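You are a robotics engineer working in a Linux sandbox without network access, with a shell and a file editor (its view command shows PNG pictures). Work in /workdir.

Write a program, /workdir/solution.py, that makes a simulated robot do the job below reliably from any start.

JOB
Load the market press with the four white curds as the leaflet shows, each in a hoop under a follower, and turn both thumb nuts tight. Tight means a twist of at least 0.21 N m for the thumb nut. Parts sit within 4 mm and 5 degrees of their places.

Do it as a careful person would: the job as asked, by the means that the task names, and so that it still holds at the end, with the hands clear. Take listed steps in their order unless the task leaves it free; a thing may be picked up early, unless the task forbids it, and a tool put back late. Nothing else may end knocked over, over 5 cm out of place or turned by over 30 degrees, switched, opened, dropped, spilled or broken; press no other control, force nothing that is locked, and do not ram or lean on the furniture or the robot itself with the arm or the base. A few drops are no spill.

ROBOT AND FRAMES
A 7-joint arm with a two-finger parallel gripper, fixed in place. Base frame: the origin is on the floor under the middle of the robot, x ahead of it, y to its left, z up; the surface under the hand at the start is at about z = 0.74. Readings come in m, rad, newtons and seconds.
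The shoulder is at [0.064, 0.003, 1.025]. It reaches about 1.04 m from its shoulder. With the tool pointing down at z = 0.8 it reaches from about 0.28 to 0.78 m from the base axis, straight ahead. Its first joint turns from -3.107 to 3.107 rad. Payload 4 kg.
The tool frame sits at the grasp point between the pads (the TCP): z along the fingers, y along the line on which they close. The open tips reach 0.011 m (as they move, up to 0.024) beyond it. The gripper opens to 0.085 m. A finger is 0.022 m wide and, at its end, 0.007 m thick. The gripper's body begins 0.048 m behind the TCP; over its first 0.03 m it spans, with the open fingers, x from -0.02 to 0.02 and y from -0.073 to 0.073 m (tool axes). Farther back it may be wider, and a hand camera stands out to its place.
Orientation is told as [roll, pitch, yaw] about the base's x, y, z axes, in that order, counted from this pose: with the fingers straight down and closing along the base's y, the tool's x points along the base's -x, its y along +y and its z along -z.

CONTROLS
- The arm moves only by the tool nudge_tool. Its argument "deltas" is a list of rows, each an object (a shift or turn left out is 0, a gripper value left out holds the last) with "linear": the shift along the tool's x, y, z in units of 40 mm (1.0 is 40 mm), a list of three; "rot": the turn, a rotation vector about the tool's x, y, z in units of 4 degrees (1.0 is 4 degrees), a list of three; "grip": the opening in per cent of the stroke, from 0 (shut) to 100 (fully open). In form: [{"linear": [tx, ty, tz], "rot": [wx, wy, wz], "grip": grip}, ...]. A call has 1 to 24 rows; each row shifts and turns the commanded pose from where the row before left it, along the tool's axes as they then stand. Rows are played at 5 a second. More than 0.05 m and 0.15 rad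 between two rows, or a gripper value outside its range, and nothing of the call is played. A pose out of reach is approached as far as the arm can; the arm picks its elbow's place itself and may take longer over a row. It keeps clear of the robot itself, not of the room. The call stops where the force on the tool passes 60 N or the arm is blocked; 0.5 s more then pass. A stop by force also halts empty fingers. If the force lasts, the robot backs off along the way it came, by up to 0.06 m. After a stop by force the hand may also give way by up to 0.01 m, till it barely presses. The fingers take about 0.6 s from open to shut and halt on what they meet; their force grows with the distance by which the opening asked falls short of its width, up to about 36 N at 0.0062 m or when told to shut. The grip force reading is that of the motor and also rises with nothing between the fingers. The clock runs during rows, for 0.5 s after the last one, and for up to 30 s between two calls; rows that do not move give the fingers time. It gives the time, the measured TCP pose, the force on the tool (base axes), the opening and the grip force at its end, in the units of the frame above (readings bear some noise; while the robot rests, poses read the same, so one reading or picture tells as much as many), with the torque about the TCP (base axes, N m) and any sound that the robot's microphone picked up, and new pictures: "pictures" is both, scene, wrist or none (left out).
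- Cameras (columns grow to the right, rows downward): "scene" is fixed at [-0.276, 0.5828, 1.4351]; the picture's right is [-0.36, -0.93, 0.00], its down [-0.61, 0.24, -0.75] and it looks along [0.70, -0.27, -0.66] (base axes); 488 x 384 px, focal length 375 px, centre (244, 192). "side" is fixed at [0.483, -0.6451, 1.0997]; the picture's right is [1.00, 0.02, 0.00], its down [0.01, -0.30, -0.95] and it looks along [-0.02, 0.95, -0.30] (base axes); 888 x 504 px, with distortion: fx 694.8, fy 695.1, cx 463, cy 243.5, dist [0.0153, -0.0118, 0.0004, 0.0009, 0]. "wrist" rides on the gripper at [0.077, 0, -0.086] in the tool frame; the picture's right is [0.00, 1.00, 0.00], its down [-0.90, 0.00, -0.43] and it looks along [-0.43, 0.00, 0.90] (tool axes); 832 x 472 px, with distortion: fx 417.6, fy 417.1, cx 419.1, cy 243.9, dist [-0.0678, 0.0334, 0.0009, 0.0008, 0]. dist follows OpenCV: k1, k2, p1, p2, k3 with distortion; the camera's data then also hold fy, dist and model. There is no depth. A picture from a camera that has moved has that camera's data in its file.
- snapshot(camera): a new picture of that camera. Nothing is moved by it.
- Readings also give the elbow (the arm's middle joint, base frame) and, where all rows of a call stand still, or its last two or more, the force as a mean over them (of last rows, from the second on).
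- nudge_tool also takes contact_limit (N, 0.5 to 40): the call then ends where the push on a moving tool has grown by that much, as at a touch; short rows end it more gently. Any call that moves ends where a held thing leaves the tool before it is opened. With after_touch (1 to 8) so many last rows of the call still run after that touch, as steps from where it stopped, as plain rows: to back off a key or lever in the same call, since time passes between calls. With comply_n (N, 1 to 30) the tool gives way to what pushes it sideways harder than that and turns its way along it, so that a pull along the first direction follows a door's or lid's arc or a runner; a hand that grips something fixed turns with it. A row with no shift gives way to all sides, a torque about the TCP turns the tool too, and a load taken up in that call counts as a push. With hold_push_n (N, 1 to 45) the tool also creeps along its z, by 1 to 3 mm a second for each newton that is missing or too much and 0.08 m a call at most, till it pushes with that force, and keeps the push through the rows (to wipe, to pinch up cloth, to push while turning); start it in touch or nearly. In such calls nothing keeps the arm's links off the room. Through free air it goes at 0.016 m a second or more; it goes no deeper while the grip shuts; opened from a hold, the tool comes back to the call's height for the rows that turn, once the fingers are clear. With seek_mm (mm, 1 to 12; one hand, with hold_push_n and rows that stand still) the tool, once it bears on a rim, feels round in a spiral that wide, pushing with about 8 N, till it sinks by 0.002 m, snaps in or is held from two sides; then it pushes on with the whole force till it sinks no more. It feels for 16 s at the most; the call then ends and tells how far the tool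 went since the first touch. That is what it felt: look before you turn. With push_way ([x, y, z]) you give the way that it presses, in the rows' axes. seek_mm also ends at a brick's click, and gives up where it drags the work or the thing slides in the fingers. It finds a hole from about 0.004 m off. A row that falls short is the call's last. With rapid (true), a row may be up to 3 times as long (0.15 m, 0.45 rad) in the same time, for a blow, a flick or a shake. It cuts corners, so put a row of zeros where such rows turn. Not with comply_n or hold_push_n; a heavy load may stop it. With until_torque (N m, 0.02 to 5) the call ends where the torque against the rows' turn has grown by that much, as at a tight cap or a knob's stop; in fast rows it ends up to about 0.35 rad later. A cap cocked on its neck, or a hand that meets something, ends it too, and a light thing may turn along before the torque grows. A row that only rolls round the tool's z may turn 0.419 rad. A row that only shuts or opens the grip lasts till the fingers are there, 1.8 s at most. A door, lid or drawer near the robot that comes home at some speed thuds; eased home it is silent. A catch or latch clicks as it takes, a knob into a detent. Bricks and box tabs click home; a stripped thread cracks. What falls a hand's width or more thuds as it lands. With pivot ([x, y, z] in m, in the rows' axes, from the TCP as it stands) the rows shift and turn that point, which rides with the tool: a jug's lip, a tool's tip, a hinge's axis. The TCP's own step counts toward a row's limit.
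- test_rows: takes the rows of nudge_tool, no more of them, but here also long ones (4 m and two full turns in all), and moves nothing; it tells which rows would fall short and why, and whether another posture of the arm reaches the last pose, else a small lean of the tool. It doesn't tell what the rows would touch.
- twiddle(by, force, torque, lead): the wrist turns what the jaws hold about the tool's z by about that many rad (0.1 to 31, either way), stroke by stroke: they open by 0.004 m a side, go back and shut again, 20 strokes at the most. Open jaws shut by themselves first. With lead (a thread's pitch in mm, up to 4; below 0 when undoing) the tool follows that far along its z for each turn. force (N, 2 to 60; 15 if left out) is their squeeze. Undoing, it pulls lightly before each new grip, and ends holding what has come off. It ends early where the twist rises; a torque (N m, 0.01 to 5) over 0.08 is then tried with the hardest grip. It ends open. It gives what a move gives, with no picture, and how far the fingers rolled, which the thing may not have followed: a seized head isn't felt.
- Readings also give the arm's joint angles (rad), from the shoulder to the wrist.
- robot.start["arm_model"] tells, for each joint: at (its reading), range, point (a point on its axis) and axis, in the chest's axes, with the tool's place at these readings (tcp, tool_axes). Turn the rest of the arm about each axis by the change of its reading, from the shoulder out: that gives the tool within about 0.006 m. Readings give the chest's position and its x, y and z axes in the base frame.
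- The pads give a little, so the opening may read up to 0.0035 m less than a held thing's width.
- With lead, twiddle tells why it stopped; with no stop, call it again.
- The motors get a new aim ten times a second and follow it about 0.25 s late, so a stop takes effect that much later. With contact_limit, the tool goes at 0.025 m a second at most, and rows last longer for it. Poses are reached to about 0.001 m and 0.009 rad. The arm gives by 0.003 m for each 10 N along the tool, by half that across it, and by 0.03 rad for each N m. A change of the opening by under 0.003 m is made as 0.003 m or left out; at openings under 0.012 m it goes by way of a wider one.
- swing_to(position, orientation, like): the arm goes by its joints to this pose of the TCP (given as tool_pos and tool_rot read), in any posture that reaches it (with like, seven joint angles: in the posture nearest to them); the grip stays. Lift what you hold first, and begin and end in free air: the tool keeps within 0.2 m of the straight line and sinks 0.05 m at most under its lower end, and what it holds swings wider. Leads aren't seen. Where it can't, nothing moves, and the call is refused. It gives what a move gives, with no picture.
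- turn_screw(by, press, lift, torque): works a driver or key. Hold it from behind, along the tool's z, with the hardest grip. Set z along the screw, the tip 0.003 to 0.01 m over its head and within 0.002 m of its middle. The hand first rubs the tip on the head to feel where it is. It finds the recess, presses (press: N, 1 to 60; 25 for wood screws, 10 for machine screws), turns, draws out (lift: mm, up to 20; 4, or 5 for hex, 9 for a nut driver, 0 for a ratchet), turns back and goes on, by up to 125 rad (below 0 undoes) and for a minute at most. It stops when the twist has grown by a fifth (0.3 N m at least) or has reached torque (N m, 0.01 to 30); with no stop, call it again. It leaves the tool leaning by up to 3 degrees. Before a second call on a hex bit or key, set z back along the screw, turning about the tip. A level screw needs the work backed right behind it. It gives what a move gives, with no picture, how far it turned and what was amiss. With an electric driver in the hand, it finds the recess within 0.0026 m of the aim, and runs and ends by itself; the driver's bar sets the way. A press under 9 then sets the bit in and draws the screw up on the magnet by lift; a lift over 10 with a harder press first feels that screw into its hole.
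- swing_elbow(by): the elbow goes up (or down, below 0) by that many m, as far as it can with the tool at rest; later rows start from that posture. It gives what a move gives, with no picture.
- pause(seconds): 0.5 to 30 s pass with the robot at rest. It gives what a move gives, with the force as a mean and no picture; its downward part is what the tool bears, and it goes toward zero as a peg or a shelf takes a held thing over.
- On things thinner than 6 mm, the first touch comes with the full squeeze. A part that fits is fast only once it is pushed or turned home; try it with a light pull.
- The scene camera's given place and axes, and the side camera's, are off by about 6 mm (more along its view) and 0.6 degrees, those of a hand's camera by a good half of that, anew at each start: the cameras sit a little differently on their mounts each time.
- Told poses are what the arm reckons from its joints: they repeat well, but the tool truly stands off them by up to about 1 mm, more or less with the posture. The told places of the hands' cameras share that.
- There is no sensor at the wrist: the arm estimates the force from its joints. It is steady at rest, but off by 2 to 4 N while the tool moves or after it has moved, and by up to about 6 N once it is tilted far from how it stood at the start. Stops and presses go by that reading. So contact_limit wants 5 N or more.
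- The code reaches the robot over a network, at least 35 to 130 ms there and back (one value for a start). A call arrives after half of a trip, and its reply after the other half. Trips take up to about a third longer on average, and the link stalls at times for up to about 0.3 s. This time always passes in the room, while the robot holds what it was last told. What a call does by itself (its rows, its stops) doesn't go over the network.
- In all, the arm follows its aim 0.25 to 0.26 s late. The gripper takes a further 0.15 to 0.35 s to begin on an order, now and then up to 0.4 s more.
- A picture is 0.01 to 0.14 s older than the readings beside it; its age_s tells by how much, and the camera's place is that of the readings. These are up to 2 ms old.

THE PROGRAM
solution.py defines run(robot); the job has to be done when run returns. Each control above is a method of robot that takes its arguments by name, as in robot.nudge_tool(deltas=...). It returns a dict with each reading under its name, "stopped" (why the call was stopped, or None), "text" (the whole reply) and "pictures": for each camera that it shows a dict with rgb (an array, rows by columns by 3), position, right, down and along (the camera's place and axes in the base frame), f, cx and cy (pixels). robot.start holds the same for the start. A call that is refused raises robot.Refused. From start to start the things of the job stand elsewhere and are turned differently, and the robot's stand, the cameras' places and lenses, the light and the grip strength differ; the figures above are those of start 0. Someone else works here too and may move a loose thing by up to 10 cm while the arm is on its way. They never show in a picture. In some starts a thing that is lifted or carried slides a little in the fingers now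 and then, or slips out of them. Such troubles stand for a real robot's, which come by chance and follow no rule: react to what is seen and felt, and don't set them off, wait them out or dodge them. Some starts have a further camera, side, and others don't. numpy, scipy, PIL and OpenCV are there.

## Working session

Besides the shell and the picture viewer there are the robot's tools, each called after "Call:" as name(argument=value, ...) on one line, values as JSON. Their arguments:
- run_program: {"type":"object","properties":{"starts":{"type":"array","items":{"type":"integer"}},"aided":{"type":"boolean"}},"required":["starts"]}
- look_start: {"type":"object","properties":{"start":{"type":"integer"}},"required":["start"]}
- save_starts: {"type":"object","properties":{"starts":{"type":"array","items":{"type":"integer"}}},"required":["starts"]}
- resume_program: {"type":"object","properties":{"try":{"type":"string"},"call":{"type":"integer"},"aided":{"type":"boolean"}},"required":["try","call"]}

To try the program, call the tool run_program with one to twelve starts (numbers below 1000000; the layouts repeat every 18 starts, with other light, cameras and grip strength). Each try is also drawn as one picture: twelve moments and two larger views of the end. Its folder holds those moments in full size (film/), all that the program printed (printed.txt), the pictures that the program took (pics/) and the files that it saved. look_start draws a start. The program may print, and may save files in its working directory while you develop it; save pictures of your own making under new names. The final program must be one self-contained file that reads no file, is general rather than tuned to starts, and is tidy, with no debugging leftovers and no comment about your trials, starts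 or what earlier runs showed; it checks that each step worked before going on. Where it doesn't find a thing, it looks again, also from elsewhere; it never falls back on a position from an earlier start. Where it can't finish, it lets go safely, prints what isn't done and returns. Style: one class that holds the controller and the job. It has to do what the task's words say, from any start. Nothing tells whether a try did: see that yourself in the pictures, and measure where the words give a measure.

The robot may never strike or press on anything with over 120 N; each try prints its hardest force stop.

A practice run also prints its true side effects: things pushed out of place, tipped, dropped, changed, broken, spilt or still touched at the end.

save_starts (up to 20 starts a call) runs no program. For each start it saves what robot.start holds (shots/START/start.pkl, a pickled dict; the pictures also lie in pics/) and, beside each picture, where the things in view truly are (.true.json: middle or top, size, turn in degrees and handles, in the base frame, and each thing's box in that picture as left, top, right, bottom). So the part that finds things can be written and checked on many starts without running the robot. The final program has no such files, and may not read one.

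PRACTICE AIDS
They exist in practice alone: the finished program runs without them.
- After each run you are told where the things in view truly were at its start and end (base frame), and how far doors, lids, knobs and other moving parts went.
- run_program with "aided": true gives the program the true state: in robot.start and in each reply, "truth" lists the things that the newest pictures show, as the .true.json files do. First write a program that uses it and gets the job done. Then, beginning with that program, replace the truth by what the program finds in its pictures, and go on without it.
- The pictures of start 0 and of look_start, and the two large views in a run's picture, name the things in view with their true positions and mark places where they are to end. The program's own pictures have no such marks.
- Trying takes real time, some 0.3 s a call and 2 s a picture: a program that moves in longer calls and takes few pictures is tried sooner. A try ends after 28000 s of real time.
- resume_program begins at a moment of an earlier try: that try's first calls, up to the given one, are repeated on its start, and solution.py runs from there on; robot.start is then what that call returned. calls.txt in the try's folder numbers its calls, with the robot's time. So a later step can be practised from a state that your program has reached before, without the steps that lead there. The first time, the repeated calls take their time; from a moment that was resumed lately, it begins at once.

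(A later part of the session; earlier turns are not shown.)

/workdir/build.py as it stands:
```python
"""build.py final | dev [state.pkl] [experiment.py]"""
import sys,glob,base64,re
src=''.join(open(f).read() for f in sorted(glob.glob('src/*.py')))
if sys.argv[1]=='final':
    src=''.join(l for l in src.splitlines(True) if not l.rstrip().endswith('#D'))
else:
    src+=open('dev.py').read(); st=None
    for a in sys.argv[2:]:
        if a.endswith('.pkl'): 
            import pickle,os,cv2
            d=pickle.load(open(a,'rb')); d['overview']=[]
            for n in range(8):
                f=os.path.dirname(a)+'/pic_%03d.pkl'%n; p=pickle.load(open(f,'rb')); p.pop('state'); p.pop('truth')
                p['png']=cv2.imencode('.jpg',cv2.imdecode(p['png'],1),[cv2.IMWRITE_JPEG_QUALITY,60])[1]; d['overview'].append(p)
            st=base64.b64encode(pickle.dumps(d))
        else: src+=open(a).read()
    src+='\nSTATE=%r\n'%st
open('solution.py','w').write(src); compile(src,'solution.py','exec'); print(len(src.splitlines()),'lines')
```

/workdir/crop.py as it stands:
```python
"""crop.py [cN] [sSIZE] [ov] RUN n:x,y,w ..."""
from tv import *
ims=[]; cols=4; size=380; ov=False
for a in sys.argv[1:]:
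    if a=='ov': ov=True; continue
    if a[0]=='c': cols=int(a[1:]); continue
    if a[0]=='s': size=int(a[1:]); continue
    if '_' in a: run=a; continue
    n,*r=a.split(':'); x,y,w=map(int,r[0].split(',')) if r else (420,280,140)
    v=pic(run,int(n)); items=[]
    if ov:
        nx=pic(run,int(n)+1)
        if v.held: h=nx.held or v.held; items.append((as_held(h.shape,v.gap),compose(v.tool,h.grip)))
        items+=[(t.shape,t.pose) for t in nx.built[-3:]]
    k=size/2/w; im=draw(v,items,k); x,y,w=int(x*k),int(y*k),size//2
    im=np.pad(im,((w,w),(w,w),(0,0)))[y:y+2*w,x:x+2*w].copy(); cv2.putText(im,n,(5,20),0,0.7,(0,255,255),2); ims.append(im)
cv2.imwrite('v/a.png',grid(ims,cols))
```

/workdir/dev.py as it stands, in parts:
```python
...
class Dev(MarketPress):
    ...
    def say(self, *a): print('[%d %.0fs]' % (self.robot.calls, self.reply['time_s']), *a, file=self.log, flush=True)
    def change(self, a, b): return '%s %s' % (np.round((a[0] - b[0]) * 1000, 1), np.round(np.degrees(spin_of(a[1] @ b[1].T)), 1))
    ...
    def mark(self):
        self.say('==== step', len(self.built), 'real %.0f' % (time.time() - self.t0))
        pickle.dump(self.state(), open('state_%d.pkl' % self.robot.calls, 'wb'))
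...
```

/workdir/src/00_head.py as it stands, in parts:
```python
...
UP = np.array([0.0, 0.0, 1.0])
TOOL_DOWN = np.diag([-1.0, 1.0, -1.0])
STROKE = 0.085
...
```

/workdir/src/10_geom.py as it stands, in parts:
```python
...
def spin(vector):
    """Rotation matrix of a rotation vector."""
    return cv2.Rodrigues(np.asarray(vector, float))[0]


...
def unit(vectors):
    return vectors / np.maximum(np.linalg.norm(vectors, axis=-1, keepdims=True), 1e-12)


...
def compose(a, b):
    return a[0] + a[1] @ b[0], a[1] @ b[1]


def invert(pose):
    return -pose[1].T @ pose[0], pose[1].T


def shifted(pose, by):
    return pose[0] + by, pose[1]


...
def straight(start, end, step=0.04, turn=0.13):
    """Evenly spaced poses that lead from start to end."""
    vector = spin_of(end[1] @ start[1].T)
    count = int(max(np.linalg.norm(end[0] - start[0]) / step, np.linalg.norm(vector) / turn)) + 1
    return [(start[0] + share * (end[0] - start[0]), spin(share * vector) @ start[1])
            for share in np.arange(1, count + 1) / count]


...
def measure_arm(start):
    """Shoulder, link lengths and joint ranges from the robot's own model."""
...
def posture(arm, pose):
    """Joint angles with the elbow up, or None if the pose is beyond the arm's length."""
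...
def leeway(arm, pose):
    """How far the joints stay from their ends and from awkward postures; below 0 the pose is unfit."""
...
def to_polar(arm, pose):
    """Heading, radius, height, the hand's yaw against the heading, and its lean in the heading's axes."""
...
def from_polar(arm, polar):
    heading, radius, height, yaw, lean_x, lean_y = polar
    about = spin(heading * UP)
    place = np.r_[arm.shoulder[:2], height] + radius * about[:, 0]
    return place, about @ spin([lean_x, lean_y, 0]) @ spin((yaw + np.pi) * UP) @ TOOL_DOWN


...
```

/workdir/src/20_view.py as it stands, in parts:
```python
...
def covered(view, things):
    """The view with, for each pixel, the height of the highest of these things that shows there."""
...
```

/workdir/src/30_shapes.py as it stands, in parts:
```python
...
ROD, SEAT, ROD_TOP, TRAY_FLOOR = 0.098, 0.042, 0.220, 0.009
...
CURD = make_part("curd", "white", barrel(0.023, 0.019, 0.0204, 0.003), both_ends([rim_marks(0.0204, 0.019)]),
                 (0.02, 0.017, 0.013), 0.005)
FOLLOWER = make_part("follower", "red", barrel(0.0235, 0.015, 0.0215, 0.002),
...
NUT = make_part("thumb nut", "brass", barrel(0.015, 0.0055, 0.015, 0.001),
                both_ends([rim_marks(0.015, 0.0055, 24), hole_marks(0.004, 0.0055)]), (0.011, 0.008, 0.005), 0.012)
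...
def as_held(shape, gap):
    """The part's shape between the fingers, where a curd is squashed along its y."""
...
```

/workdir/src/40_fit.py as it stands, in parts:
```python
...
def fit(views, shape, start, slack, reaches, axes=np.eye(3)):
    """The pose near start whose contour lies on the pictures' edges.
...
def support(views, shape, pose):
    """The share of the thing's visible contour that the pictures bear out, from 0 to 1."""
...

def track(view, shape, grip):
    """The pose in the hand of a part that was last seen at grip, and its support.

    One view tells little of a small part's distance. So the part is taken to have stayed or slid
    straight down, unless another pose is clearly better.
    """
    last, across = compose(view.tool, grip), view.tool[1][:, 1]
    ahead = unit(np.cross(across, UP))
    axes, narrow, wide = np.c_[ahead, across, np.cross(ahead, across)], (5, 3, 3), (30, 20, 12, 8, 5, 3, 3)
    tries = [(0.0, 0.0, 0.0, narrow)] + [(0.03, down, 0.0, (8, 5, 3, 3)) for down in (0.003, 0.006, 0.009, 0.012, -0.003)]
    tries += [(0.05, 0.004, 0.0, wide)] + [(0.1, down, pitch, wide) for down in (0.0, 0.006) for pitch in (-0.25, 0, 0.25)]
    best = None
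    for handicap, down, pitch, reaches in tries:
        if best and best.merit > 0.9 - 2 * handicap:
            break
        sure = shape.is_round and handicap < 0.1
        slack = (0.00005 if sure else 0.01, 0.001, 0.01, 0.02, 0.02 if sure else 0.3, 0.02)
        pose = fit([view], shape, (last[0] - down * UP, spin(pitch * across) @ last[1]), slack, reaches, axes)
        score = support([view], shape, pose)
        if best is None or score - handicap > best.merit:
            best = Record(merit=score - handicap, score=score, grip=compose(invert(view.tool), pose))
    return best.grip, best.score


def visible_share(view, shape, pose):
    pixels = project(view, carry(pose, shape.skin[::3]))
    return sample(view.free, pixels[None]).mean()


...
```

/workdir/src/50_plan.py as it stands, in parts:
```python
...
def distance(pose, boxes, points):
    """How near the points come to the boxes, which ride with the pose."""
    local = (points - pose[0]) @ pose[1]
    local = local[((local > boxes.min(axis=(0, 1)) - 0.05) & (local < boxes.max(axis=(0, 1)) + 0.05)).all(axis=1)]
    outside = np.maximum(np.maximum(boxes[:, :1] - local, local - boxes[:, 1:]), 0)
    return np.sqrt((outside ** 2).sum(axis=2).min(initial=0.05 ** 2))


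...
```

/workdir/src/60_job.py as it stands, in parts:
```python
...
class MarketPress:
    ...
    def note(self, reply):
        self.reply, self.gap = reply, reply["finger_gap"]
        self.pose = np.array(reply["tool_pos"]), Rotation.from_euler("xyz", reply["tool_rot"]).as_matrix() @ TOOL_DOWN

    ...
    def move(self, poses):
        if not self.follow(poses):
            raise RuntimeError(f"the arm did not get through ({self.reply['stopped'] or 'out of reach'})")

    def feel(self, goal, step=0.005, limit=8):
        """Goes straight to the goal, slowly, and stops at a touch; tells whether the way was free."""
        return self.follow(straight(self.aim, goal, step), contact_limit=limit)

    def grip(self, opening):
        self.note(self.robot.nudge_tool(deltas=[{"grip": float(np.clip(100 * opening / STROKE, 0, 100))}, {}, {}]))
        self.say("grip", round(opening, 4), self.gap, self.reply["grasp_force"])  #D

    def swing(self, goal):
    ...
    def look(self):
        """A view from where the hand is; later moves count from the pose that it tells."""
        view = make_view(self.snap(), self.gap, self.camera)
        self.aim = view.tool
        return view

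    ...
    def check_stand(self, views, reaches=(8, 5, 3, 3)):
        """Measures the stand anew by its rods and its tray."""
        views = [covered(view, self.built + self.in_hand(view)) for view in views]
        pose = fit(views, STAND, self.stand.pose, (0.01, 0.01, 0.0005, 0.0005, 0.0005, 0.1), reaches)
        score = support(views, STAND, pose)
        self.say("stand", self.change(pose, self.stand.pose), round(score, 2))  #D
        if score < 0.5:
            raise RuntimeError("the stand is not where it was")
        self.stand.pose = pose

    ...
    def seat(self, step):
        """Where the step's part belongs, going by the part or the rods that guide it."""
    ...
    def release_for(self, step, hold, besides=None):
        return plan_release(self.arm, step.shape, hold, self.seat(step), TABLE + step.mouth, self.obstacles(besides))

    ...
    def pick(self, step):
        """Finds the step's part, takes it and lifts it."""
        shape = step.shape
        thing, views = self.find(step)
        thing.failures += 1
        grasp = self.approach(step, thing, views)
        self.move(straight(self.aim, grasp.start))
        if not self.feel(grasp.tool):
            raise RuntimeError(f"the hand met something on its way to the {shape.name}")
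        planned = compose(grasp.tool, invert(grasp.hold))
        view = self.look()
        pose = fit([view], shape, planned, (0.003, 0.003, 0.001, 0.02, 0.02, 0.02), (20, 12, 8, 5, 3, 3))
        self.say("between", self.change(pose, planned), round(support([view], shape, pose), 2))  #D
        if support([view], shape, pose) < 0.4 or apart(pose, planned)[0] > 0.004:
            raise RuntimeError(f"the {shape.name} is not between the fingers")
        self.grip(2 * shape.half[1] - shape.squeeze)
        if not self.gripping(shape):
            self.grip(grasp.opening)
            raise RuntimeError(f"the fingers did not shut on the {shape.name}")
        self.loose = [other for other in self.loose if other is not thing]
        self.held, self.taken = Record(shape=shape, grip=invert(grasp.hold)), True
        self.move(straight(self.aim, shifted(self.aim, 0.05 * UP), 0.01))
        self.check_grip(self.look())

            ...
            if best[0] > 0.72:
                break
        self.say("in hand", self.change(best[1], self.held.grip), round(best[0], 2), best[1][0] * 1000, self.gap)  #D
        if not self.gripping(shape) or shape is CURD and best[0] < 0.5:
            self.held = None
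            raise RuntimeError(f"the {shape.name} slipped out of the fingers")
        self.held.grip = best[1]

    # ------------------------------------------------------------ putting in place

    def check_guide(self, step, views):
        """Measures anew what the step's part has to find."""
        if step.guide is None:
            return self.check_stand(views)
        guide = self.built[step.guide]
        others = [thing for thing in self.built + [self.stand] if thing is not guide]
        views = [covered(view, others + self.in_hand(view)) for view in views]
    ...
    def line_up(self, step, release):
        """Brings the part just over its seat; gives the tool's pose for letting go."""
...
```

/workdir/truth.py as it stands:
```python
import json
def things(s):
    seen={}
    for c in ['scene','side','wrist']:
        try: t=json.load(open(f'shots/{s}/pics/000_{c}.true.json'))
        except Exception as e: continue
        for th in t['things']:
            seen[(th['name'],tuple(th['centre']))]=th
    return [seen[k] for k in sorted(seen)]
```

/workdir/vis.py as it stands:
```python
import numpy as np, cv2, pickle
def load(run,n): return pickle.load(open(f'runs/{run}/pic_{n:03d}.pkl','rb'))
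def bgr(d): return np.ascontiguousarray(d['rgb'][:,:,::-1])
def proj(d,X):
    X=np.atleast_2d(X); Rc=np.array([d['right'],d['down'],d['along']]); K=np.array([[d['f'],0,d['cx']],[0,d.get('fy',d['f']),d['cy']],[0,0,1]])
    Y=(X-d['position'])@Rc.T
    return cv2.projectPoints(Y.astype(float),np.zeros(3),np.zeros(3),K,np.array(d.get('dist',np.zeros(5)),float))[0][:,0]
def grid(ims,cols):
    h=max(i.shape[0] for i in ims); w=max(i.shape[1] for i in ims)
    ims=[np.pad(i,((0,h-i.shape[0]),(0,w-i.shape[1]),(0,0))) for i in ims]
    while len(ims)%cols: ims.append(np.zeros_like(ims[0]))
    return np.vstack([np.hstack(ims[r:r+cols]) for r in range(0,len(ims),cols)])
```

```bash
cd /workdir; python3 - <<'E'
p='src/40_fit.py'; s=open(p).read()
a=s.index('def track('); b=s.index('def visible_share(')
s=s[:a]+'''def track(view, shape, grip, jolted=True):
    """The pose in the hand of a part that was last seen at grip, and its support.

    One view tells little of a small part's distance. So such a part is taken to have stayed or to have
    slid straight up or down, unless it may have been jolted and another pose is clearly better.
    """
    last, across = compose(view.tool, grip), view.tool[1][:, 1]
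    ahead = unit(np.cross(across, UP))
    axes, wide = np.c_[ahead, across, np.cross(ahead, across)], (30, 20, 12, 8, 5, 3, 3)
    tries = [(0.0, 0.0, 0.0, (5, 3, 3))]
    tries += [(0.04, down, 0.0, (8, 5, 3, 3)) for down in (0.003, 0.006, 0.009, 0.012, -0.003, -0.006)]
    tries += [(0.15, down, pitch, wide) for down in (0.0, 0.006) for pitch in (-0.25, 0, 0.25) if jolted]
    best = None
    for handicap, down, pitch, reaches in tries:
        if best and best.merit > 0.9 - handicap:
            break
        sure = shape.is_round and handicap < 0.1
        slack = (0.00005 if sure else 0.01, 0.001, 0.01, 0.02, 0.02 if sure else 0.3, 0.02)
        pose = fit([view], shape, (last[0] - down * UP, spin(pitch * across) @ last[1]), slack, reaches, axes)
        score = support([view], shape, pose)
        merit = score - handicap * (1 if shape.is_round else 0.3)
        if best is None or merit > best.merit:
            best = Record(merit=merit, score=score, grip=compose(invert(view.tool), pose))
    return best.grip, best.score


'''+s[b:]
open(p,'w').write(s)
p='src/60_job.py'; s=open(p).read()
a=s.index('        self.grip(2 * shape.half[1] - shape.squeeze)'); b=s.index('    # ------------------------------------------------------------ putting in place')
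s=s[:a]+'''        self.shut_on(shape)
        if not self.gripping(shape):
            self.grip(grasp.opening)
            raise RuntimeError(f"the fingers did not shut on the {shape.name}")
        view = self.look()
        slack = (0.003, 0.003, 0.00005 if shape.is_round else 0.001, 0.03, 0.03, 0.03)
        pose = fit([view], as_held(shape, self.gap), (np.r_[pose[0][:2], planned[0][2]], pose[1]), slack, (12, 8, 5, 3, 3))
        self.say("shut", self.change(compose(invert(view.tool), pose), invert(grasp.hold)), round(support([view], as_held(shape, self.gap), pose), 2))  #D
        self.loose = [other for other in self.loose if other is not thing]
        self.held, self.taken = Record(shape=shape, grip=compose(invert(view.tool), pose)), True
        self.move(straight(self.aim, shifted(self.aim, 0.05 * UP), 0.01))
        self.check_grip(self.look())

    def shut_on(self, shape):
        """Shuts the fingers on a part; on a curd in small steps, so that they do not overshoot."""
        goal = 2 * shape.half[1] - shape.squeeze
        if shape is not CURD:
            return self.grip(goal)
        self.grip(goal + 0.006, goal + 0.003, goal)
        self.note(self.robot.pause(seconds=1.5))
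        self.say("settled", self.gap, self.reply["grasp_force"])  #D

    def gripping(self, shape):
        """Whether the opening is that of fingers which hold such a part."""
        return -(0.008 if shape is CURD else 0.0024) < self.gap - 2 * shape.half[1] < 0.003

    def check_grip(self, view, jolted=True):
        """Measures how the part sits in the hand."""
        shape = self.held.shape
        grip, score = track(covered(view, self.built), as_held(shape, self.gap), self.held.grip, jolted)
        self.say("in hand", self.change(grip, self.held.grip), round(score, 2), grip[0] * 1000, self.gap, self.reply["grasp_force"])  #D
        if not self.gripping(shape) or shape is CURD and score < 0.42:
            self.held = None
            raise RuntimeError(f"the {shape.name} slipped out of the fingers")
        self.held.grip = grip

'''+s[b:]
s=s.replace('''    def grip(self, opening):
        self.note(self.robot.nudge_tool(deltas=[{"grip": float(np.clip(100 * opening / STROKE, 0, 100))}, {}, {}]))
        self.say("grip", round(opening, 4), self.gap, self.reply["grasp_force"])  #D
''','''    def grip(self, *openings):
        rows = [{"grip": float(np.clip(100 * opening / STROKE, 0, 100))} for opening in openings]
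        self.note(self.robot.nudge_tool(deltas=rows + [{}, {}]))
        self.say("grip", round(openings[-1], 4), self.gap, self.reply["grasp_force"])  #D
''')
s=s.replace('''        view = self.look()
        self.check_grip(view)
        above''','''        view = self.look()
        self.check_grip(view, jolted=False)
        above''')
s=s.replace("        if score < 0.5:\n            raise RuntimeError(\"the stand","        if score < 0.3:\n            raise RuntimeError(\"the stand")
open(p,'w').write(s)
p='src/30_shapes.py'; s=open(p).read()
s=s.replace("(0.02, 0.017, 0.013), 0.005)","(0.02, 0.017, 0.013), 0.0045)")
open(p,'w').write(s)
E
grep -n "ramp\|47" e_curd.py | head; cat > e_nut.py <<'E'
def tail(reply):
    t=reply['text']; return ' | '.join(l for l in t.splitlines() if not l.startswith(('joint','elbow','chest','tool_','time','ft_','finger','grasp')))[:500]
def EXPERIMENT(job):
    r=job.robot; step=job.steps[15]
    def st(tag): job.say(tag,np.round(job.pose[0]*1000,1),job.reply['ft_force'],job.reply['ft_torque'],job.gap,job.reply['grasp_force'],'q7',job.reply['joint angles'][6],tail(job.reply))
    job.pick(step); job.mark()
    release=job.release_for(step,invert(job.held.grip)); tool=job.line_up(step,release); job.mark(); st('hover')
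    free=job.feel(shifted(tool,-0.008*UP),0.001,6); st('touch')
    job.check_grip(job.look(),False); job.say('nut at',compose(job.aim,job.held.grip)[0]*1000,job.seat(step)[0]*1000); job.mark()
    piv=job.held.grip[0].tolist()
    job.note(r.nudge_tool(deltas=[{}]*5,hold_push_n=6)); st('push')
    job.check_grip(job.look(),False); job.say('nut at',compose(job.aim,job.held.grip)[0]*1000)
    for k in range(2):
        job.note(r.nudge_tool(deltas=[{'rot':[0,0,2]}]*8,hold_push_n=6,pivot=piv)); st('turn')
        job.check_grip(job.look(),False); job.say('nut at',compose(job.aim,job.held.grip)[0]*1000)
    job.mark()
    job.note(r.nudge_tool(deltas=[{'linear':[0,0,-0.025]}]*4,contact_limit=6)); st('pull')
    job.check_grip(job.look(),False); job.say('nut at',compose(job.aim,job.held.grip)[0]*1000)
E
python3 build.py dev runs/010_start1/state_640.pkl e_nut.py
```

```text
13:    ways=[('V1',[[0.048],[0.045],[0.042]]),('V2',[[0.049],[0.046],[0.043]]),('V3',[[0.0475,0.0445,0.0415]]),('V4',[[0.048],[0.042]])]
1432 lines
```

Call:
resume_program(try="010_start1", call=640)

```text
start 1: the program ran to its end; ended at 889 s after 48 calls; force stops 0; side effects: qp nut0 is still touched; picture: runs/015_start1/film.png
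truly, at the start (base frame, m): press stand middle [0.43, 0.305, 0.85], turned -130.0 degrees; drain plank middle [0.67, 0.041, 0.76], turned 37.0 degrees; cheese hoop middle [0.22, 0.674, 0.773], turned -82.0 degrees; white curd middle [0.617, -0.082, 0.769], turned 36.0 degrees; wooden follower middle [0.396, 0.539, 0.765], turned 89.0 degrees; cheese hoop middle [0.191, 0.549, 0.777], turned -38.0 degrees; white curd middle [0.58, 0.095, 0.769], turned -53.0 degrees; wooden follower middle [0.329, 0.44, 0.765], turned -38.0 degrees; drain plank middle [0.789, 0.026, 0.76], turned -138.0 degrees; cheese hoop middle [0.335, 0.589, 0.777], turned -132.0 degrees; white curd middle [0.642, 0.142, 0.769], turned -53.0 degrees; wooden follower middle [0.281, 0.356, 0.765], turned 65.0 degrees; cheese hoop middle [0.088, 0.513, 0.773], turned -144.0 degrees; white curd middle [0.508, 0.073, 0.769], turned 146.0 degrees; wooden follower middle [0.206, 0.427, 0.765], turned -38.0 degrees; pressing bar middle [0.161, 0.371, 0.76], turned -38.0 degrees
truly, at the end (base frame, m): press stand middle [0.43, 0.305, 0.85], turned -130.0 degrees; drain plank middle [0.431, 0.307, 0.759], turned 49.0 degrees; cheese hoop middle [0.457, 0.338, 0.878], turned -123.0 degrees; wooden follower middle [0.403, 0.274, 0.91], turned 67.0 degrees; cheese hoop middle [0.403, 0.274, 0.878], turned -131.0 degrees; wooden follower middle [0.403, 0.274, 0.822], turned -90.0 degrees; drain plank middle [0.43, 0.306, 0.847], turned -130.0 degrees; cheese hoop middle [0.403, 0.275, 0.79], turned 147.0 degrees; wooden follower middle [0.458, 0.338, 0.822], turned 95.0 degrees; cheese hoop middle [0.458, 0.338, 0.79], turned -106.0 degrees; wooden follower middle [0.457, 0.338, 0.91], turned -68.0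 degrees; pressing bar middle [0.43, 0.305, 0.935], turned -131.0 degrees; thumb nut middle [0.367, 0.23, 0.959], turned -82.0 degrees; cheese mould board middle [0.245, 0.476, 0.745], turned -38.0 degrees; curd board middle [0.662, 0.05, 0.745], turned -53.0 degrees; press leaflet middle [0.715, 0.457, 0.873], turned -40.0 degrees
```

```bash
cd /workdir; cut -c1-400 runs/015_start1/log.txt | grep -v "pic \|seen"
```

```text
[646 841s] grasp thumb nut 0.01 0.05 0.054000000000000006 [ 1.246  0.627  0.779 -0.03  -0.     0.   ] [0.    0.    0.018] [0. 0. 0.]
[648 846s] grip 0.054 0.054 0.2
[650 847s] close [-0.1 -0.3  0. ] [ 0. -0. -0.] 0.94 0.94
[654 853s] between [ 0.2 -0.6 -0.5] [ 0.2 -0.1 -0. ] 0.94
[655 854s] grip 0.018 0.0295 38.1
[657 855s] shut [-0.8  0.3  0.7] [ 0.   0.3 -0.2] 0.88
[660 858s] in hand [-0.   0.   0.1] [-0.   0.1  0. ] 0.96 [-0.801  0.325 19.15 ] 0.0295 37.5
[660 858s] ==== step 15 real 28
[660 858s] release 0.0 0.05 0.0007 [ 0.644  0.383  0.99   0.041 -0.     0.007]
[666 867s] in hand [-0.  -0.  -0.1] [-0.1 -0.2 -0. ] 0.91 [-0.802  0.311 19.019] 0.0295 37.8
[666 867s] stand [ 0.8 -0.5  0. ] [-0.  -0.   0.1] 0.83
[666 867s] error [-74.4  92.  -52.1] [0.4 0.1 0.2]
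[669 869s] in hand [-0.  0.  0.] [-0.1 -0.1  0. ] 0.88 [-0.803  0.339 19.029] 0.0295 38.1
[669 869s] stand [-1.2  1.   0. ] [ 0.  -0.   0.9] 0.8
[669 869s] error [ -0.3   0.2 -11.9] [ 0.1 -0.  -0.2]
[672 872s] in hand [-0.  0.  0.] [-0.1 -0.1  0. ] 0.9 [-0.803  0.347 19.034] 0.0295 38.5
[672 872s] stand [ 0.  0. -0.] [ 0. -0. -0.] 0.82
[672 872s] error [-0.1  0.2 -0.1] [ 0.3 -0.   0.2]
[673 872s] ==== step 15 real 50
[673 872s] hover [367.8 229.7 997.2] [-0.1, 0.6, 0.3] [0.03, -0.07, -0.03] 0.0295 38.1 q7 0.098 
[674 876s] touch [367.5 229.9 981.7] [0.3, 0.3, 0.5] [-0.04, -0.02, 0.0] 0.0295 37.2 q7 0.098 
[676 877s] in hand [-0.   0.  -0.1] [-0.  -0.1 -0. ] 0.9 [-0.803  0.351 18.975] 0.0295 37.9
[676 877s] nut at [367.117 228.808 962.988] [367.262 228.799 969.817]
[676 877s] ==== step 15 real 59
[677 879s] push [367.2 229.6 980.9] [-1.9, -2.2, 5.8] [-0.13, 0.04, 0.06] 0.0295 38.0 q7 0.098 mean force: [-1.5, -1.79, 4.92]
[679 880s] in hand [-0.  0. -0.] [0.  0.1 0. ] 0.91 [-0.804  0.358 18.961] 0.0295 38.3
[679 880s] nut at [366.584 228.437 961.91 ]
[680 882s] turn [367.2 229.5 980.7] [-2.3, -1.4, 3.9] [-0.13, 0.06, -0.08] 0.0295 37.8 q7 -0.97 
[682 884s] in hand [-0.   0.   0.1] [ 0.   0.3 -0. ] 0.89 [-0.805  0.36  19.021] 0.0295 37.8
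[682 884s] nut at [366.288 229.123 961.6  ]
[683 886s] turn [367.2 229.5 980.2] [-2.9, 2.5, 5.9] [-0.27, -0.19, 0.02] 0.0295 37.9 q7 -2.039 
[685 887s] in hand [-0.   0.1 -0.2] [-0.   0.2 -0. ] 0.88 [-0.807  0.411 18.818] 0.0295 37.7
[685 887s] nut at [366.688 229.643 961.379]
[685 887s] ==== step 15 real 82
[686 888s] pull [367.2 229.4 980.3] [-1.6, 5.1, -2.2] [-0.28, -0.3, -0.05] 0.0295 37.6 q7 -2.037 
[688 889s] in hand [-0.  0.  0.] [-0.   0.2 -0. ] 0.88 [-0.808  0.411 18.84 ] 0.0295 37.5
[688 889s] nut at [366.721 229.728 961.344]
[688 889s] end real 89
```

```bash
cd /workdir; cat > e_nut.py <<'E'
def tail(reply):
    t=reply['text']; return ' | '.join(l for l in t.splitlines() if not l.startswith(('joint','elbow','chest','tool_','time','ft_','finger','grasp')))[:500]
def EXPERIMENT(job):
    r=job.robot
    def st(tag): job.say(tag,np.round(job.pose[0]*1000,1),job.reply['ft_force'],job.reply['ft_torque'],job.gap,job.reply['grasp_force'],'q7',job.reply['joint angles'][6],tail(job.reply),job.reply['stopped'],[k for k in job.reply if k not in job.robot.start])
    for step in job.steps[15:]:
        job.pick(step); job.mark()
        release=job.release_for(step,invert(job.held.grip)); tool=job.line_up(step,release); job.mark(); st('hover')
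        free=job.feel(shifted(tool,-0.012*UP),0.001,6); st('touch')
        job.check_grip(job.look(),False); job.say('nut at',compose(job.aim,job.held.grip)[0]*1000,job.seat(step)[0]*1000); job.mark()
        piv=job.held.grip[0].tolist()
        job.note(r.nudge_tool(deltas=[{'rot':[0,0,2]}]*12,hold_push_n=6,pivot=piv)); st('turn')
        job.check_grip(job.look(),False); nut=compose(job.aim,job.held.grip); job.say('nut at',nut[0]*1000)
        job.grip(0.04); job.held=None
        def measure():
            v=job.look()
            p=fit([v],NUT,nut,(0.0001,0.0001,0.01,0.003,0.003,0.01),(20,12,8,5,3,3))
            job.say('nut',p[0]*1000,support([v],NUT,p),'tool',v.tool[0]*1000); return p
        nut=measure()
        job.move(straight(job.aim,(nut[0]+0.018*UP,release.tool[1])))
        for k in range(9):
            job.note(r.twiddle(by=6.28,lead=1.5,torque=0.3)); st('TW')
            nut=measure()
            if job.reply['stopped'] or k and abs(last-nut[0][2])<0.0004: break
            last=nut[0][2]
        job.grip(0.042); job.move(straight(job.aim,shifted(job.aim,0.05*UP),0.01))
        job.built.append(Record(shape=NUT,pose=nut))
E
python3 build.py dev runs/010_start1/state_640.pkl e_nut.py
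```

```text
1441 lines
```

Call:
resume_program(try="010_start1", call=640)

```text
start 1: the program ran to its end; ended at 1246 s after 113 calls; force stops 0; side effects: qp nut1 is still touched; picture: runs/016_start1/film.png
truly, at the start (base frame, m): press stand middle [0.43, 0.305, 0.85], turned -130.0 degrees; drain plank middle [0.67, 0.041, 0.76], turned 37.0 degrees; cheese hoop middle [0.22, 0.674, 0.773], turned -82.0 degrees; white curd middle [0.617, -0.082, 0.769], turned 36.0 degrees; wooden follower middle [0.396, 0.539, 0.765], turned 89.0 degrees; cheese hoop middle [0.191, 0.549, 0.777], turned -38.0 degrees; white curd middle [0.58, 0.095, 0.769], turned -53.0 degrees; wooden follower middle [0.329, 0.44, 0.765], turned -38.0 degrees; drain plank middle [0.789, 0.026, 0.76], turned -138.0 degrees; cheese hoop middle [0.335, 0.589, 0.777], turned -132.0 degrees; white curd middle [0.642, 0.142, 0.769], turned -53.0 degrees; wooden follower middle [0.281, 0.356, 0.765], turned 65.0 degrees; cheese hoop middle [0.088, 0.513, 0.773], turned -144.0 degrees; white curd middle [0.508, 0.073, 0.769], turned 146.0 degrees; wooden follower middle [0.206, 0.427, 0.765], turned -38.0 degrees; pressing bar middle [0.161, 0.371, 0.76], turned -38.0 degrees
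truly, at the end (base frame, m): press stand middle [0.43, 0.305, 0.85], turned -130.0 degrees; drain plank middle [0.43, 0.307, 0.759], turned 49.0 degrees; cheese hoop middle [0.457, 0.338, 0.878], turned -122.0 degrees; wooden follower middle [0.406, 0.276, 0.908], turned 69.0 degrees; cheese hoop middle [0.405, 0.275, 0.879], turned -131.0 degrees; wooden follower middle [0.404, 0.275, 0.822], turned -90.0 degrees; drain plank middle [0.431, 0.306, 0.847], turned -130.0 degrees; cheese hoop middle [0.403, 0.274, 0.79], turned 147.0 degrees; wooden follower middle [0.458, 0.339, 0.822], turned 95.0 degrees; cheese hoop middle [0.458, 0.338, 0.79], turned -106.0 degrees; wooden follower middle [0.456, 0.338, 0.91], turned -65.0 degrees; pressing bar middle [0.431, 0.303, 0.936], turned -130.0 degrees; thumb nut middle [0.367, 0.23, 0.948], turned 91.0 degrees; thumb nut middle [0.493, 0.379, 0.96], turned -168.0 degrees; press leaflet middle [0.715, 0.457, 0.873], turned -40.0 degrees; cheese mould board middle [0.245, 0.476, 0.745], turned -38.0 degrees
RuntimeError: the thumb nut slipped out of the fingers
```

```bash
cd /workdir; cut -c1-520 runs/016_start1/log.txt | grep -v "pic \|seen\|in hand\|error\|====\|grasp\|close\|between"
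```

```text
[648 846s] grip 0.054 0.054 0.1
[655 854s] grip 0.018 0.0301 37.7
[657 855s] shut [-1.3  0.3  0.7] [-0.3  0.4 -0.1] 0.88
[660 858s] release 0.0 0.05 0.0007 [0.643 0.384 0.99  0.043 0.006 0.008]
[666 867s] stand [ 0.7 -0.6 -0.1] [ 0.  -0.   0.1] 0.83
[669 869s] stand [-1.   0.9 -0. ] [ 0.  -0.   0.7] 0.81
[672 872s] stand [ 0.  0. -0.] [ 0. -0. -0.] 0.82
[673 872s] hover [367.7 230.6 997.5] [-1.1, 0.4, 0.2] [0.03, -0.2, -0.06] 0.0301 37.8 q7 0.084  None ["joints allow a turn about the tool's z of"]
[674 877s] halt stopped in row 18: the force on the tool changed by as much as was asked; the commanded pose now lies on the row's line, as far along as the tool got [-0.9 -0.   3.3] [-0.1 -0.2 -0.2] [-0.8, -0.9, 1.6] 0.0295
[674 877s] touch [367.2 229.5 980.7] [-0.8, -0.9, 1.6] [-0.03, -0.01, 0.05] 0.0295 37.2 q7 0.087 stopped in row 18: the force on the tool changed by as much as was asked; the commanded pose now lies on the row's line, as far along as the tool got stopped in row 18: the force on the tool changed by as much as was asked; the commanded pose now lies on the row's line, as far along as the tool got ["joints allow a turn about the tool's z of", 'stopped in row 18']
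[676 878s] nut at [366.833 228.204 961.559] [367.257 228.669 969.642]
[677 881s] turn [367.3 229.  980.3] [-4.8, 1.8, 5.0] [-0.23, -0.23, 0.01] 0.0295 37.9 q7 -1.497  None ["joints allow a turn about the tool's z of"]
[679 882s] nut at [366.178 229.754 961.245]
[680 884s] grip 0.04 0.0396 0.1
[682 885s] nut [366.178 229.757 961.273] 0.8795724913131359 tool [367.188 228.723 980.341]
[684 921s] TW [367.5 230.  975.2] [0.3, 2.4, -0.9] [-0.33, -0.04, -0.08] 0.0448 0.1 q7 0.019 mean force: [0.49, 2.34, -0.98] | strokes: 4 None ['mean force', 'fingers rolled', 'strokes']
[686 922s] nut [366.179 229.758 961.188] 0.27931384153144306 tool [367.467 229.037 974.986]
[687 956s] TW [367.5 229.7 973.9] [0.8, 1.0, -0.1] [-0.05, -0.06, -0.06] 0.0448 0.1 q7 -0.012 mean force: [0.89, 1.07, -0.3] | strokes: 4 None ['mean force', 'fingers rolled', 'strokes']
[689 957s] nut [366.179 229.756 959.597] 0.330637022506359 tool [367.333 229.397 973.619]
[690 989s] TW [367.8 230.  972.6] [-1.7, 0.5, -0.3] [0.04, -0.4, 0.0] 0.0448 0.0 q7 -0.038 mean force: [-1.91, 0.49, -0.32] | strokes: 4 None ['mean force', 'fingers rolled', 'strokes']
[692 990s] nut [366.179 229.756 958.671] 0.2649163090905478 tool [367.791 229.273 972.334]
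[693 1023s] TW [367.5 229.9 971.1] [-0.3, 2.0, -0.4] [-0.22, -0.1, -0.13] 0.0448 0.2 q7 -0.049 mean force: [-0.29, 1.87, -0.46] | strokes: 4 None ['mean force', 'fingers rolled', 'strokes']
[695 1024s] nut [366.181 229.754 957.364] 0.2634393337161042 tool [367.578 229.264 970.962]
[696 1050s] TW [367.3 229.5 969.4] [-0.5, 2.4, 0.3] [-0.21, -0.21, 0.05] 0.0448 0.0 q7 -2.662 mean force: [-0.59, 2.11, -0.19] | strokes: 3 None ['mean force', 'fingers rolled', 'strokes']
[698 1051s] nut [366.188 229.743 956.524] 0.594326329785724 tool [366.973 228.75  968.984]
[699 1085s] TW [367.2 229.7 967.9] [0.3, 0.1, 0.0] [0.07, -0.08, -0.02] 0.0448 0.0 q7 -2.653 mean force: [0.56, 0.01, -0.48] | strokes: 3 None ['mean force', 'fingers rolled', 'strokes']
[701 1086s] nut [366.196 229.731 955.081] 0.6128502779228743 tool [367.036 229.058 967.721]
[702 1120s] TW [367.5 230.3 967.6] [0.3, 1.2, 0.2] [-0.13, -0.05, -0.17] 0.0448 0.1 q7 -2.648 mean force: [0.15, 0.78, -0.1] | strokes: 3 None ['mean force', 'fingers rolled', 'strokes']
[704 1122s] nut [366.205 229.718 953.349] 0.6105764965678371 tool [367.134 229.332 966.824]
[705 1157s] TW [367.1 229.9 966.6] [-1.5, 0.8, -0.3] [-0.03, -0.43, -0.01] 0.0448 0.2 q7 -2.642 mean force: [-1.42, 0.67, -0.59] | strokes: 3 None ['mean force', 'fingers rolled', 'strokes']
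[707 1158s] nut [366.212 229.707 952.134] 0.5784028445973116 tool [366.891 228.96  966.202]
[708 1188s] TW [367.2 230.2 965.2] [0.8, 1.3, 0.1] [-0.35, -0.02, -0.01] 0.0445 0.2 q7 -2.222 mean force: [0.86, 1.39, 0.16] | strokes: 3 | stopped: the twist at the wrist rose to the torque asked for the twist at the wrist rose to the torque asked for ['mean force', 'fingers rolled', 'strokes']
[710 1189s] nut [366.22  229.702 951.169] 0.6027487821357195 tool [367.081 229.282 964.953]
[711 1190s] grip 0.042 0.0416 0.1
[722 1210s] grip 0.054 0.0544 0.0
[729 1218s] grip 0.018 0.0292 36.4
[731 1219s] shut [-0.7  0.3  0.7] [0.1 0.4 0.1] 0.89
[734 1222s] release 0.0 0.05 0.0007 [ 0.721  0.576  0.989 -0.017  0.     0.009]
[740 1230s] stand [ 0.4 -1.3  0.2] [-0.  -0.  -0.2] 0.59
[743 1233s] stand [-0.9  0.7  0.1] [-0.   0.  -0.6] 0.65
[746 1235s] stand [-0.   0.1  0. ] [-0.  0. -0.] 0.67
[747 1236s] hover [493.3 379.3 996.9] [0.3, 1.0, 0.7] [-0.2, -0.04, 0.02] 0.0292 36.3 q7 0.014  None ["joints allow a turn about the tool's z of"]
[748 1240s] halt stopped in row 20: the force on the tool changed by as much as was asked; the commanded pose now lies on the row's line, as far along as the tool got [0.2 0.4 3.5] [-0.3  0.1 -0. ] [0.7, 0.6, -0.3] 0.0288
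[748 1240s] touch [493.7 379.3 981.3] [0.7, 0.6, -0.3] [0.02, -0.02, 0.06] 0.0288 35.3 q7 0.014 stopped in row 20: the force on the tool changed by as much as was asked; the commanded pose now lies on the row's line, as far along as the tool got stopped in row 20: the force on the tool changed by as much as was asked; the commanded pose now lies on the row's line, as far along as the tool got ["joints allow a turn about the tool's z of", 'stopped in row 20']
[750 1242s] nut at [493.046 377.511 962.793] [493.058 378.    969.902]
[751 1245s] turn [493.7 379.3 980.7] [0.2, 0.8, 5.6] [0.23, 0.11, -0.05] 0.0275 32.4 q7 -1.506  None ["joints allow a turn about the tool's z of"]
[753 1246s] Traceback (most recent call last):
  File "solution.py", line 1407, in run
    EXPERIMENT(job)
    ~~~~~~~~~~^^^^^
  File "solution.py", line 1425, in EXPERIMENT
    job.check_grip(job.look(),False); nut=compose(job.aim,job.held.grip); job.say('nut at',nut[0]*1000)
    ~~~~~~~~~~~~~~^^^^^^^^^^^^^^^^^^
  File "solution.py", line 1216, in check_grip
    raise RuntimeError(f"the {shape.name} slipped out of the fingers")
RuntimeError: the thumb nut slipped out of the fingers

[753 1246s] end real 877
```

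```bash
cd /workdir; grep -n "pic \|TW\|touch\|turn" runs/016_start1/log.txt | cut -c1-30 | tr '\n' ' ' | cut -c1-1500; python3 crop.py c4 s330 016_start1 10 11 13 19 21 32 33 34
```

```text
1:[643 838s] pic 0 2:[646 841s] pic 1 6:[650 847s] pic 2 8:[654 853s] pic 3 11:[657 855s] pic 4 13:[660 858s] pic 5 17:[663 863s] pic 6 18:[666 867s] pic 7 22:[669 869s] pic 8 26:[672 872s] pic 9 31:[673 872s] hover [367.7 230 33:[674 877s] touch [367.2 229 34:[676 878s] pic 10 38:[677 881s] turn [367.3 229. 39:[679 882s] pic 11 43:[682 885s] pic 12 45:[684 921s] TW [367.5 230.   46:[686 922s] pic 13 48:[687 956s] TW [367.5 229.7  49:[689 957s] pic 14 51:[690 989s] TW [367.8 230.   52:[692 990s] pic 15 54:[693 1023s] TW [367.5 229.9 55:[695 1024s] pic 16 57:[696 1050s] TW [367.3 229.5 58:[698 1051s] pic 17 60:[699 1085s] TW [367.2 229.7 61:[701 1086s] pic 18 63:[702 1120s] TW [367.5 230.3 64:[704 1122s] pic 19 66:[705 1157s] TW [367.1 229.9 67:[707 1158s] pic 20 69:[708 1188s] TW [367.2 230.2 70:[710 1189s] pic 21 73:[717 1202s] pic 22 74:[720 1205s] pic 23 78:[724 1211s] pic 24 80:[728 1217s] pic 25 83:[731 1219s] pic 26 85:[734 1222s] pic 27 89:[737 1226s] pic 28 90:[740 1230s] pic 29 94:[743 1233s] pic 30 98:[746 1235s] pic 31 103:[747 1236s] hover [493.3 3 105:[748 1240s] touch [493.7 3 106:[750 1242s] pic 32 110:[751 1245s] turn [493.7 37 111:[753 1246s] pic 33 Traceback (most recent call last):
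  File "/workdir/crop.py", line 10, in <module>
    v=pic(run,int(n)); items=[]
  File "/workdir/tv.py", line 37, in pic
    d=pickle.load(open(f'runs/{run}/pic_{n:03d}.pkl','rb')); d['rgb']=cv2.imdecode(d['png'],1); st=d['state']
                  ~~~~^^^^^^^^^^^^^^^^^^^^^^^^^^^^^^^^^^^^
FileNotFoundError: [Errno 2] No such file or directory: 'runs/016_start1/pic_034.pkl'
```

View /workdir/v/a.png

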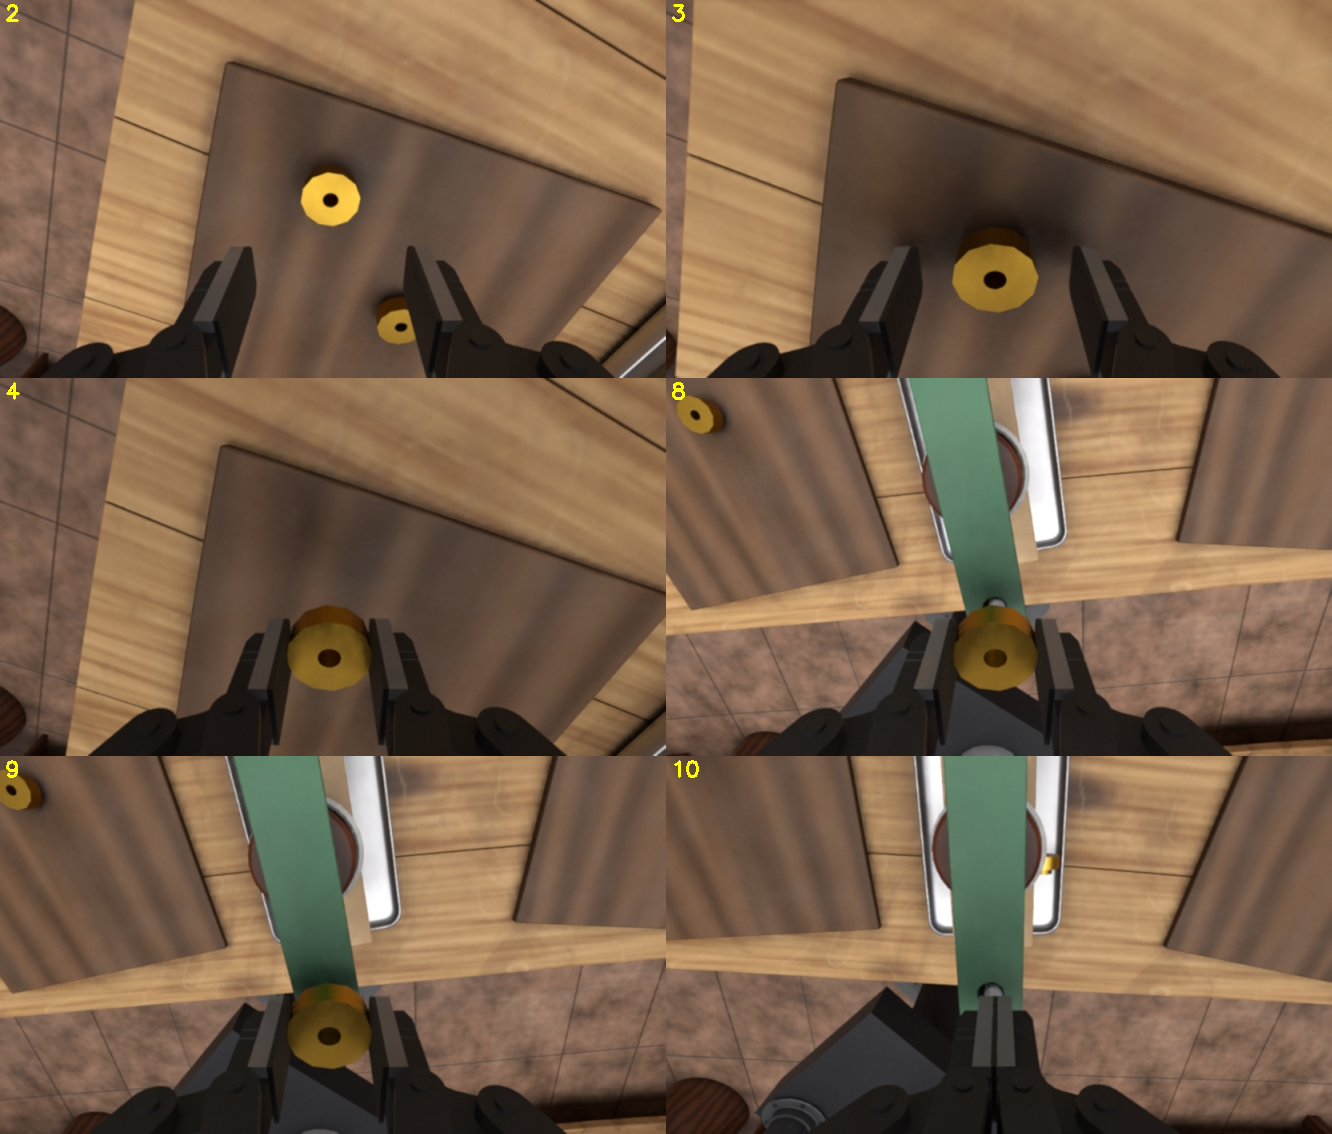

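```bash
cd /workdir; python3 crop.py c4 s330 016_start1 10 11 13 19 21 26 32 33
```

```text
(no output)
```

View /workdir/v/a.png

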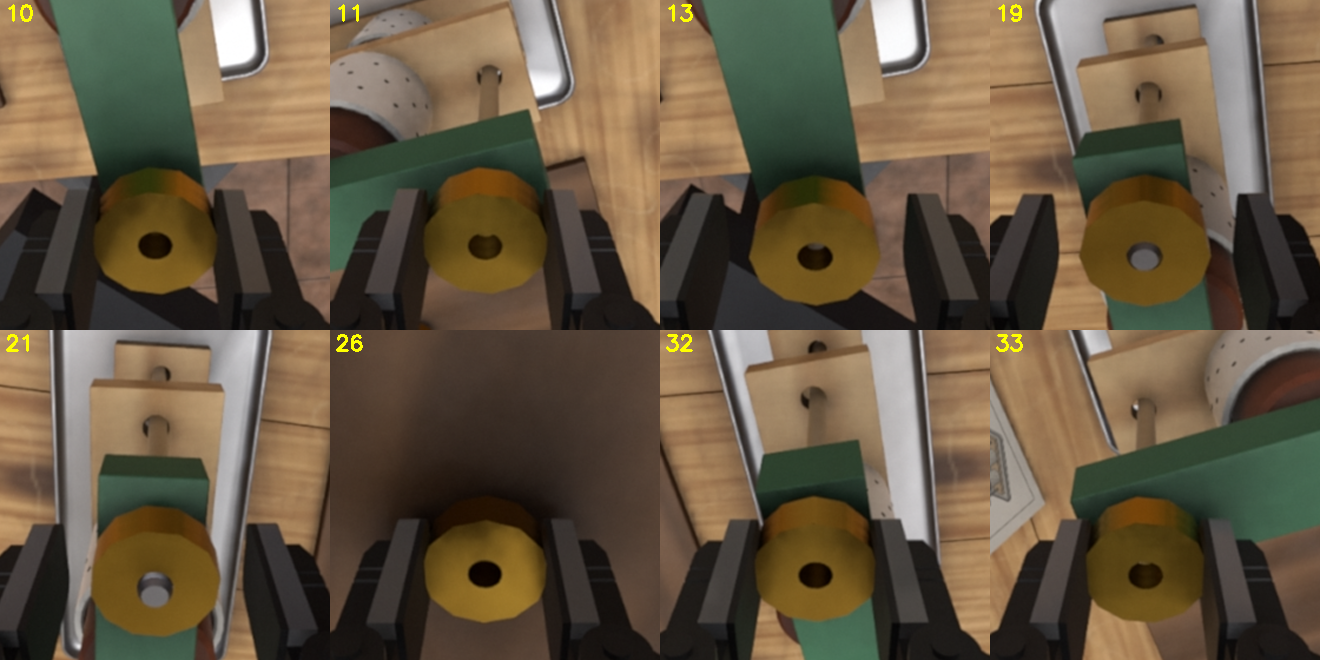

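```bash
cd /workdir; cat t_plan.py | head -30; cat > t_re.py <<'E'
from tv import *
import json
for n in range(18):
    st=pickle.load(open(f'shots/{n}/start.pkl','rb')); arm=measure_arm(st)
    T=json.load(open(glob.glob(f'shots/{n}/pics/*scene.true.json')[0])); T=T if isinstance(T,list) else T['things']
    s=[t for t in T if 'stand' in str(t.get('name'))][0]
    if n==0: print(s, arm)
    m=np.array(s.get('middle')); a=np.radians(s.get('turn_deg',s.get('turn',0))); out=[]
    for x in (-ROD,ROD):
        p=m+x*np.array([np.cos(a),np.sin(a),0])
        for z in (0.968,1.0,1.04):
            p[2]=z; pol=to_polar(arm,(p,TOOL_DOWN)); pol[3]=0; t=from_polar(arm,pol); q=posture(arm,t)
            out.append('%.3f:%s'%(pol[1],'None' if q is None else '%.2f/%.2f'%(q[3],leeway(arm,t))))
    print(n,*out)
E
python3 t_re.py
```

```text
from tv import *
import truth
SH={'drain plank':PLANK,'pressing bar':BAR,'cheese hoop':HOOP,'white curd':CURD,'wooden follower':FOLLOWER}
steps=leaflet_steps()
for s in map(int,sys.argv[1:]):
    st=pickle.load(open(f'shots/{s}/start.pkl','rb')); arm=measure_arm(st); T=truth.things(s); loose=[]
    for t in T:
        c=np.array(t['centre']); R=spin(np.radians(t['yaw'])*UP)
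        if t['name']=='press stand': stand=Record(shape=STAND,pose=(c-0.11*UP,R))
        elif t['name'] in SH:
            if t['tilt']>3: c[2]=0.75+t['size'][2]/2
            loose.append(Record(shape=SH[t['name']],pose=(c-0.003*UP*(t['name']=='drain plank'),R)))
    built=[]; out=[]; t0=time.time()
    for step in steps:
        seat=compose(stand.pose,(step.place,np.eye(3))); rim=TABLE+step.mouth
        P=skins(built+[stand])
        def onward(h):
            r=plan_release(arm,step.shape,h,seat,rim,P); return r.cost if r else 4
        c=[t for t in loose if t.shape is step.shape]
        if c:
            g=plan_grasp(arm,c[0],skins([t for t in loose if t is not c[0]]+[stand]),lambda p:np.full(len(p),BOARD),onward); loose=[t for t in loose if t is not c[0]]
            if g is None: out.append(step.shape.name[:2]+':NONE(r%.2f)'%np.hypot(*(c[0].pose[0]-arm.shoulder)[:2]))
            else:
                r=plan_release(arm,step.shape,g.hold,seat,rim,P)
                if g.cost>0.6: out.append('%s:%.1f p%.0f x%.0f rm%.0f/%s'%(step.shape.name[:2],g.cost,np.degrees(spin_of(TOOL_DOWN@g.hold[1])[1]),g.hold[0][0]*1000,g.room*1000,r and round(r.room*1000)))
        else:
            c=onward(holds(step.shape)[0][1])
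            if c>0.4: out.append(step.shape.name[:2]+' rel %.1f'%c)
        built.append(Record(shape=step.shape,pose=seat))
    print(s,'%.0fs'%(time.time()-t0),' | '.join(out))
{'name': 'press stand', 'centre': [0.432, 0.246, 0.85], 'size': [0.28, 0.13, 0.22], 'yaw': 142.0, 'tilt': 0, 'foot_top_z': [0.74, 0.96], 'box': [228, 107, 297, 232]} namespace(shoulder=array([0.06, 0.  , 1.02]), range=array([[-3.05,  3.05],
       [-2.2 ,  2.2 ],
       [-3.05,  3.05],
       [ 0.03,  2.53],
       [-3.05,  3.05],
       [-2.04,  2.04],
       [-3.05,  3.05]]), upper=np.float64(0.42097293262156416), fore=np.float64(0.3144329181240412), hand=np.float64(0.30950117931923943))Traceback (most recent call last):
  File "/workdir/t_re.py", line 10, in <module>
    p=m+x*np.array([np.cos(a),np.sin(a),0])
      ~^~~~~~~~~~~~~~~~~~~~~~~~~~~~~~~~~~~~
TypeError: unsupported operand type(s) for +: 'NoneType' and 'float'
```

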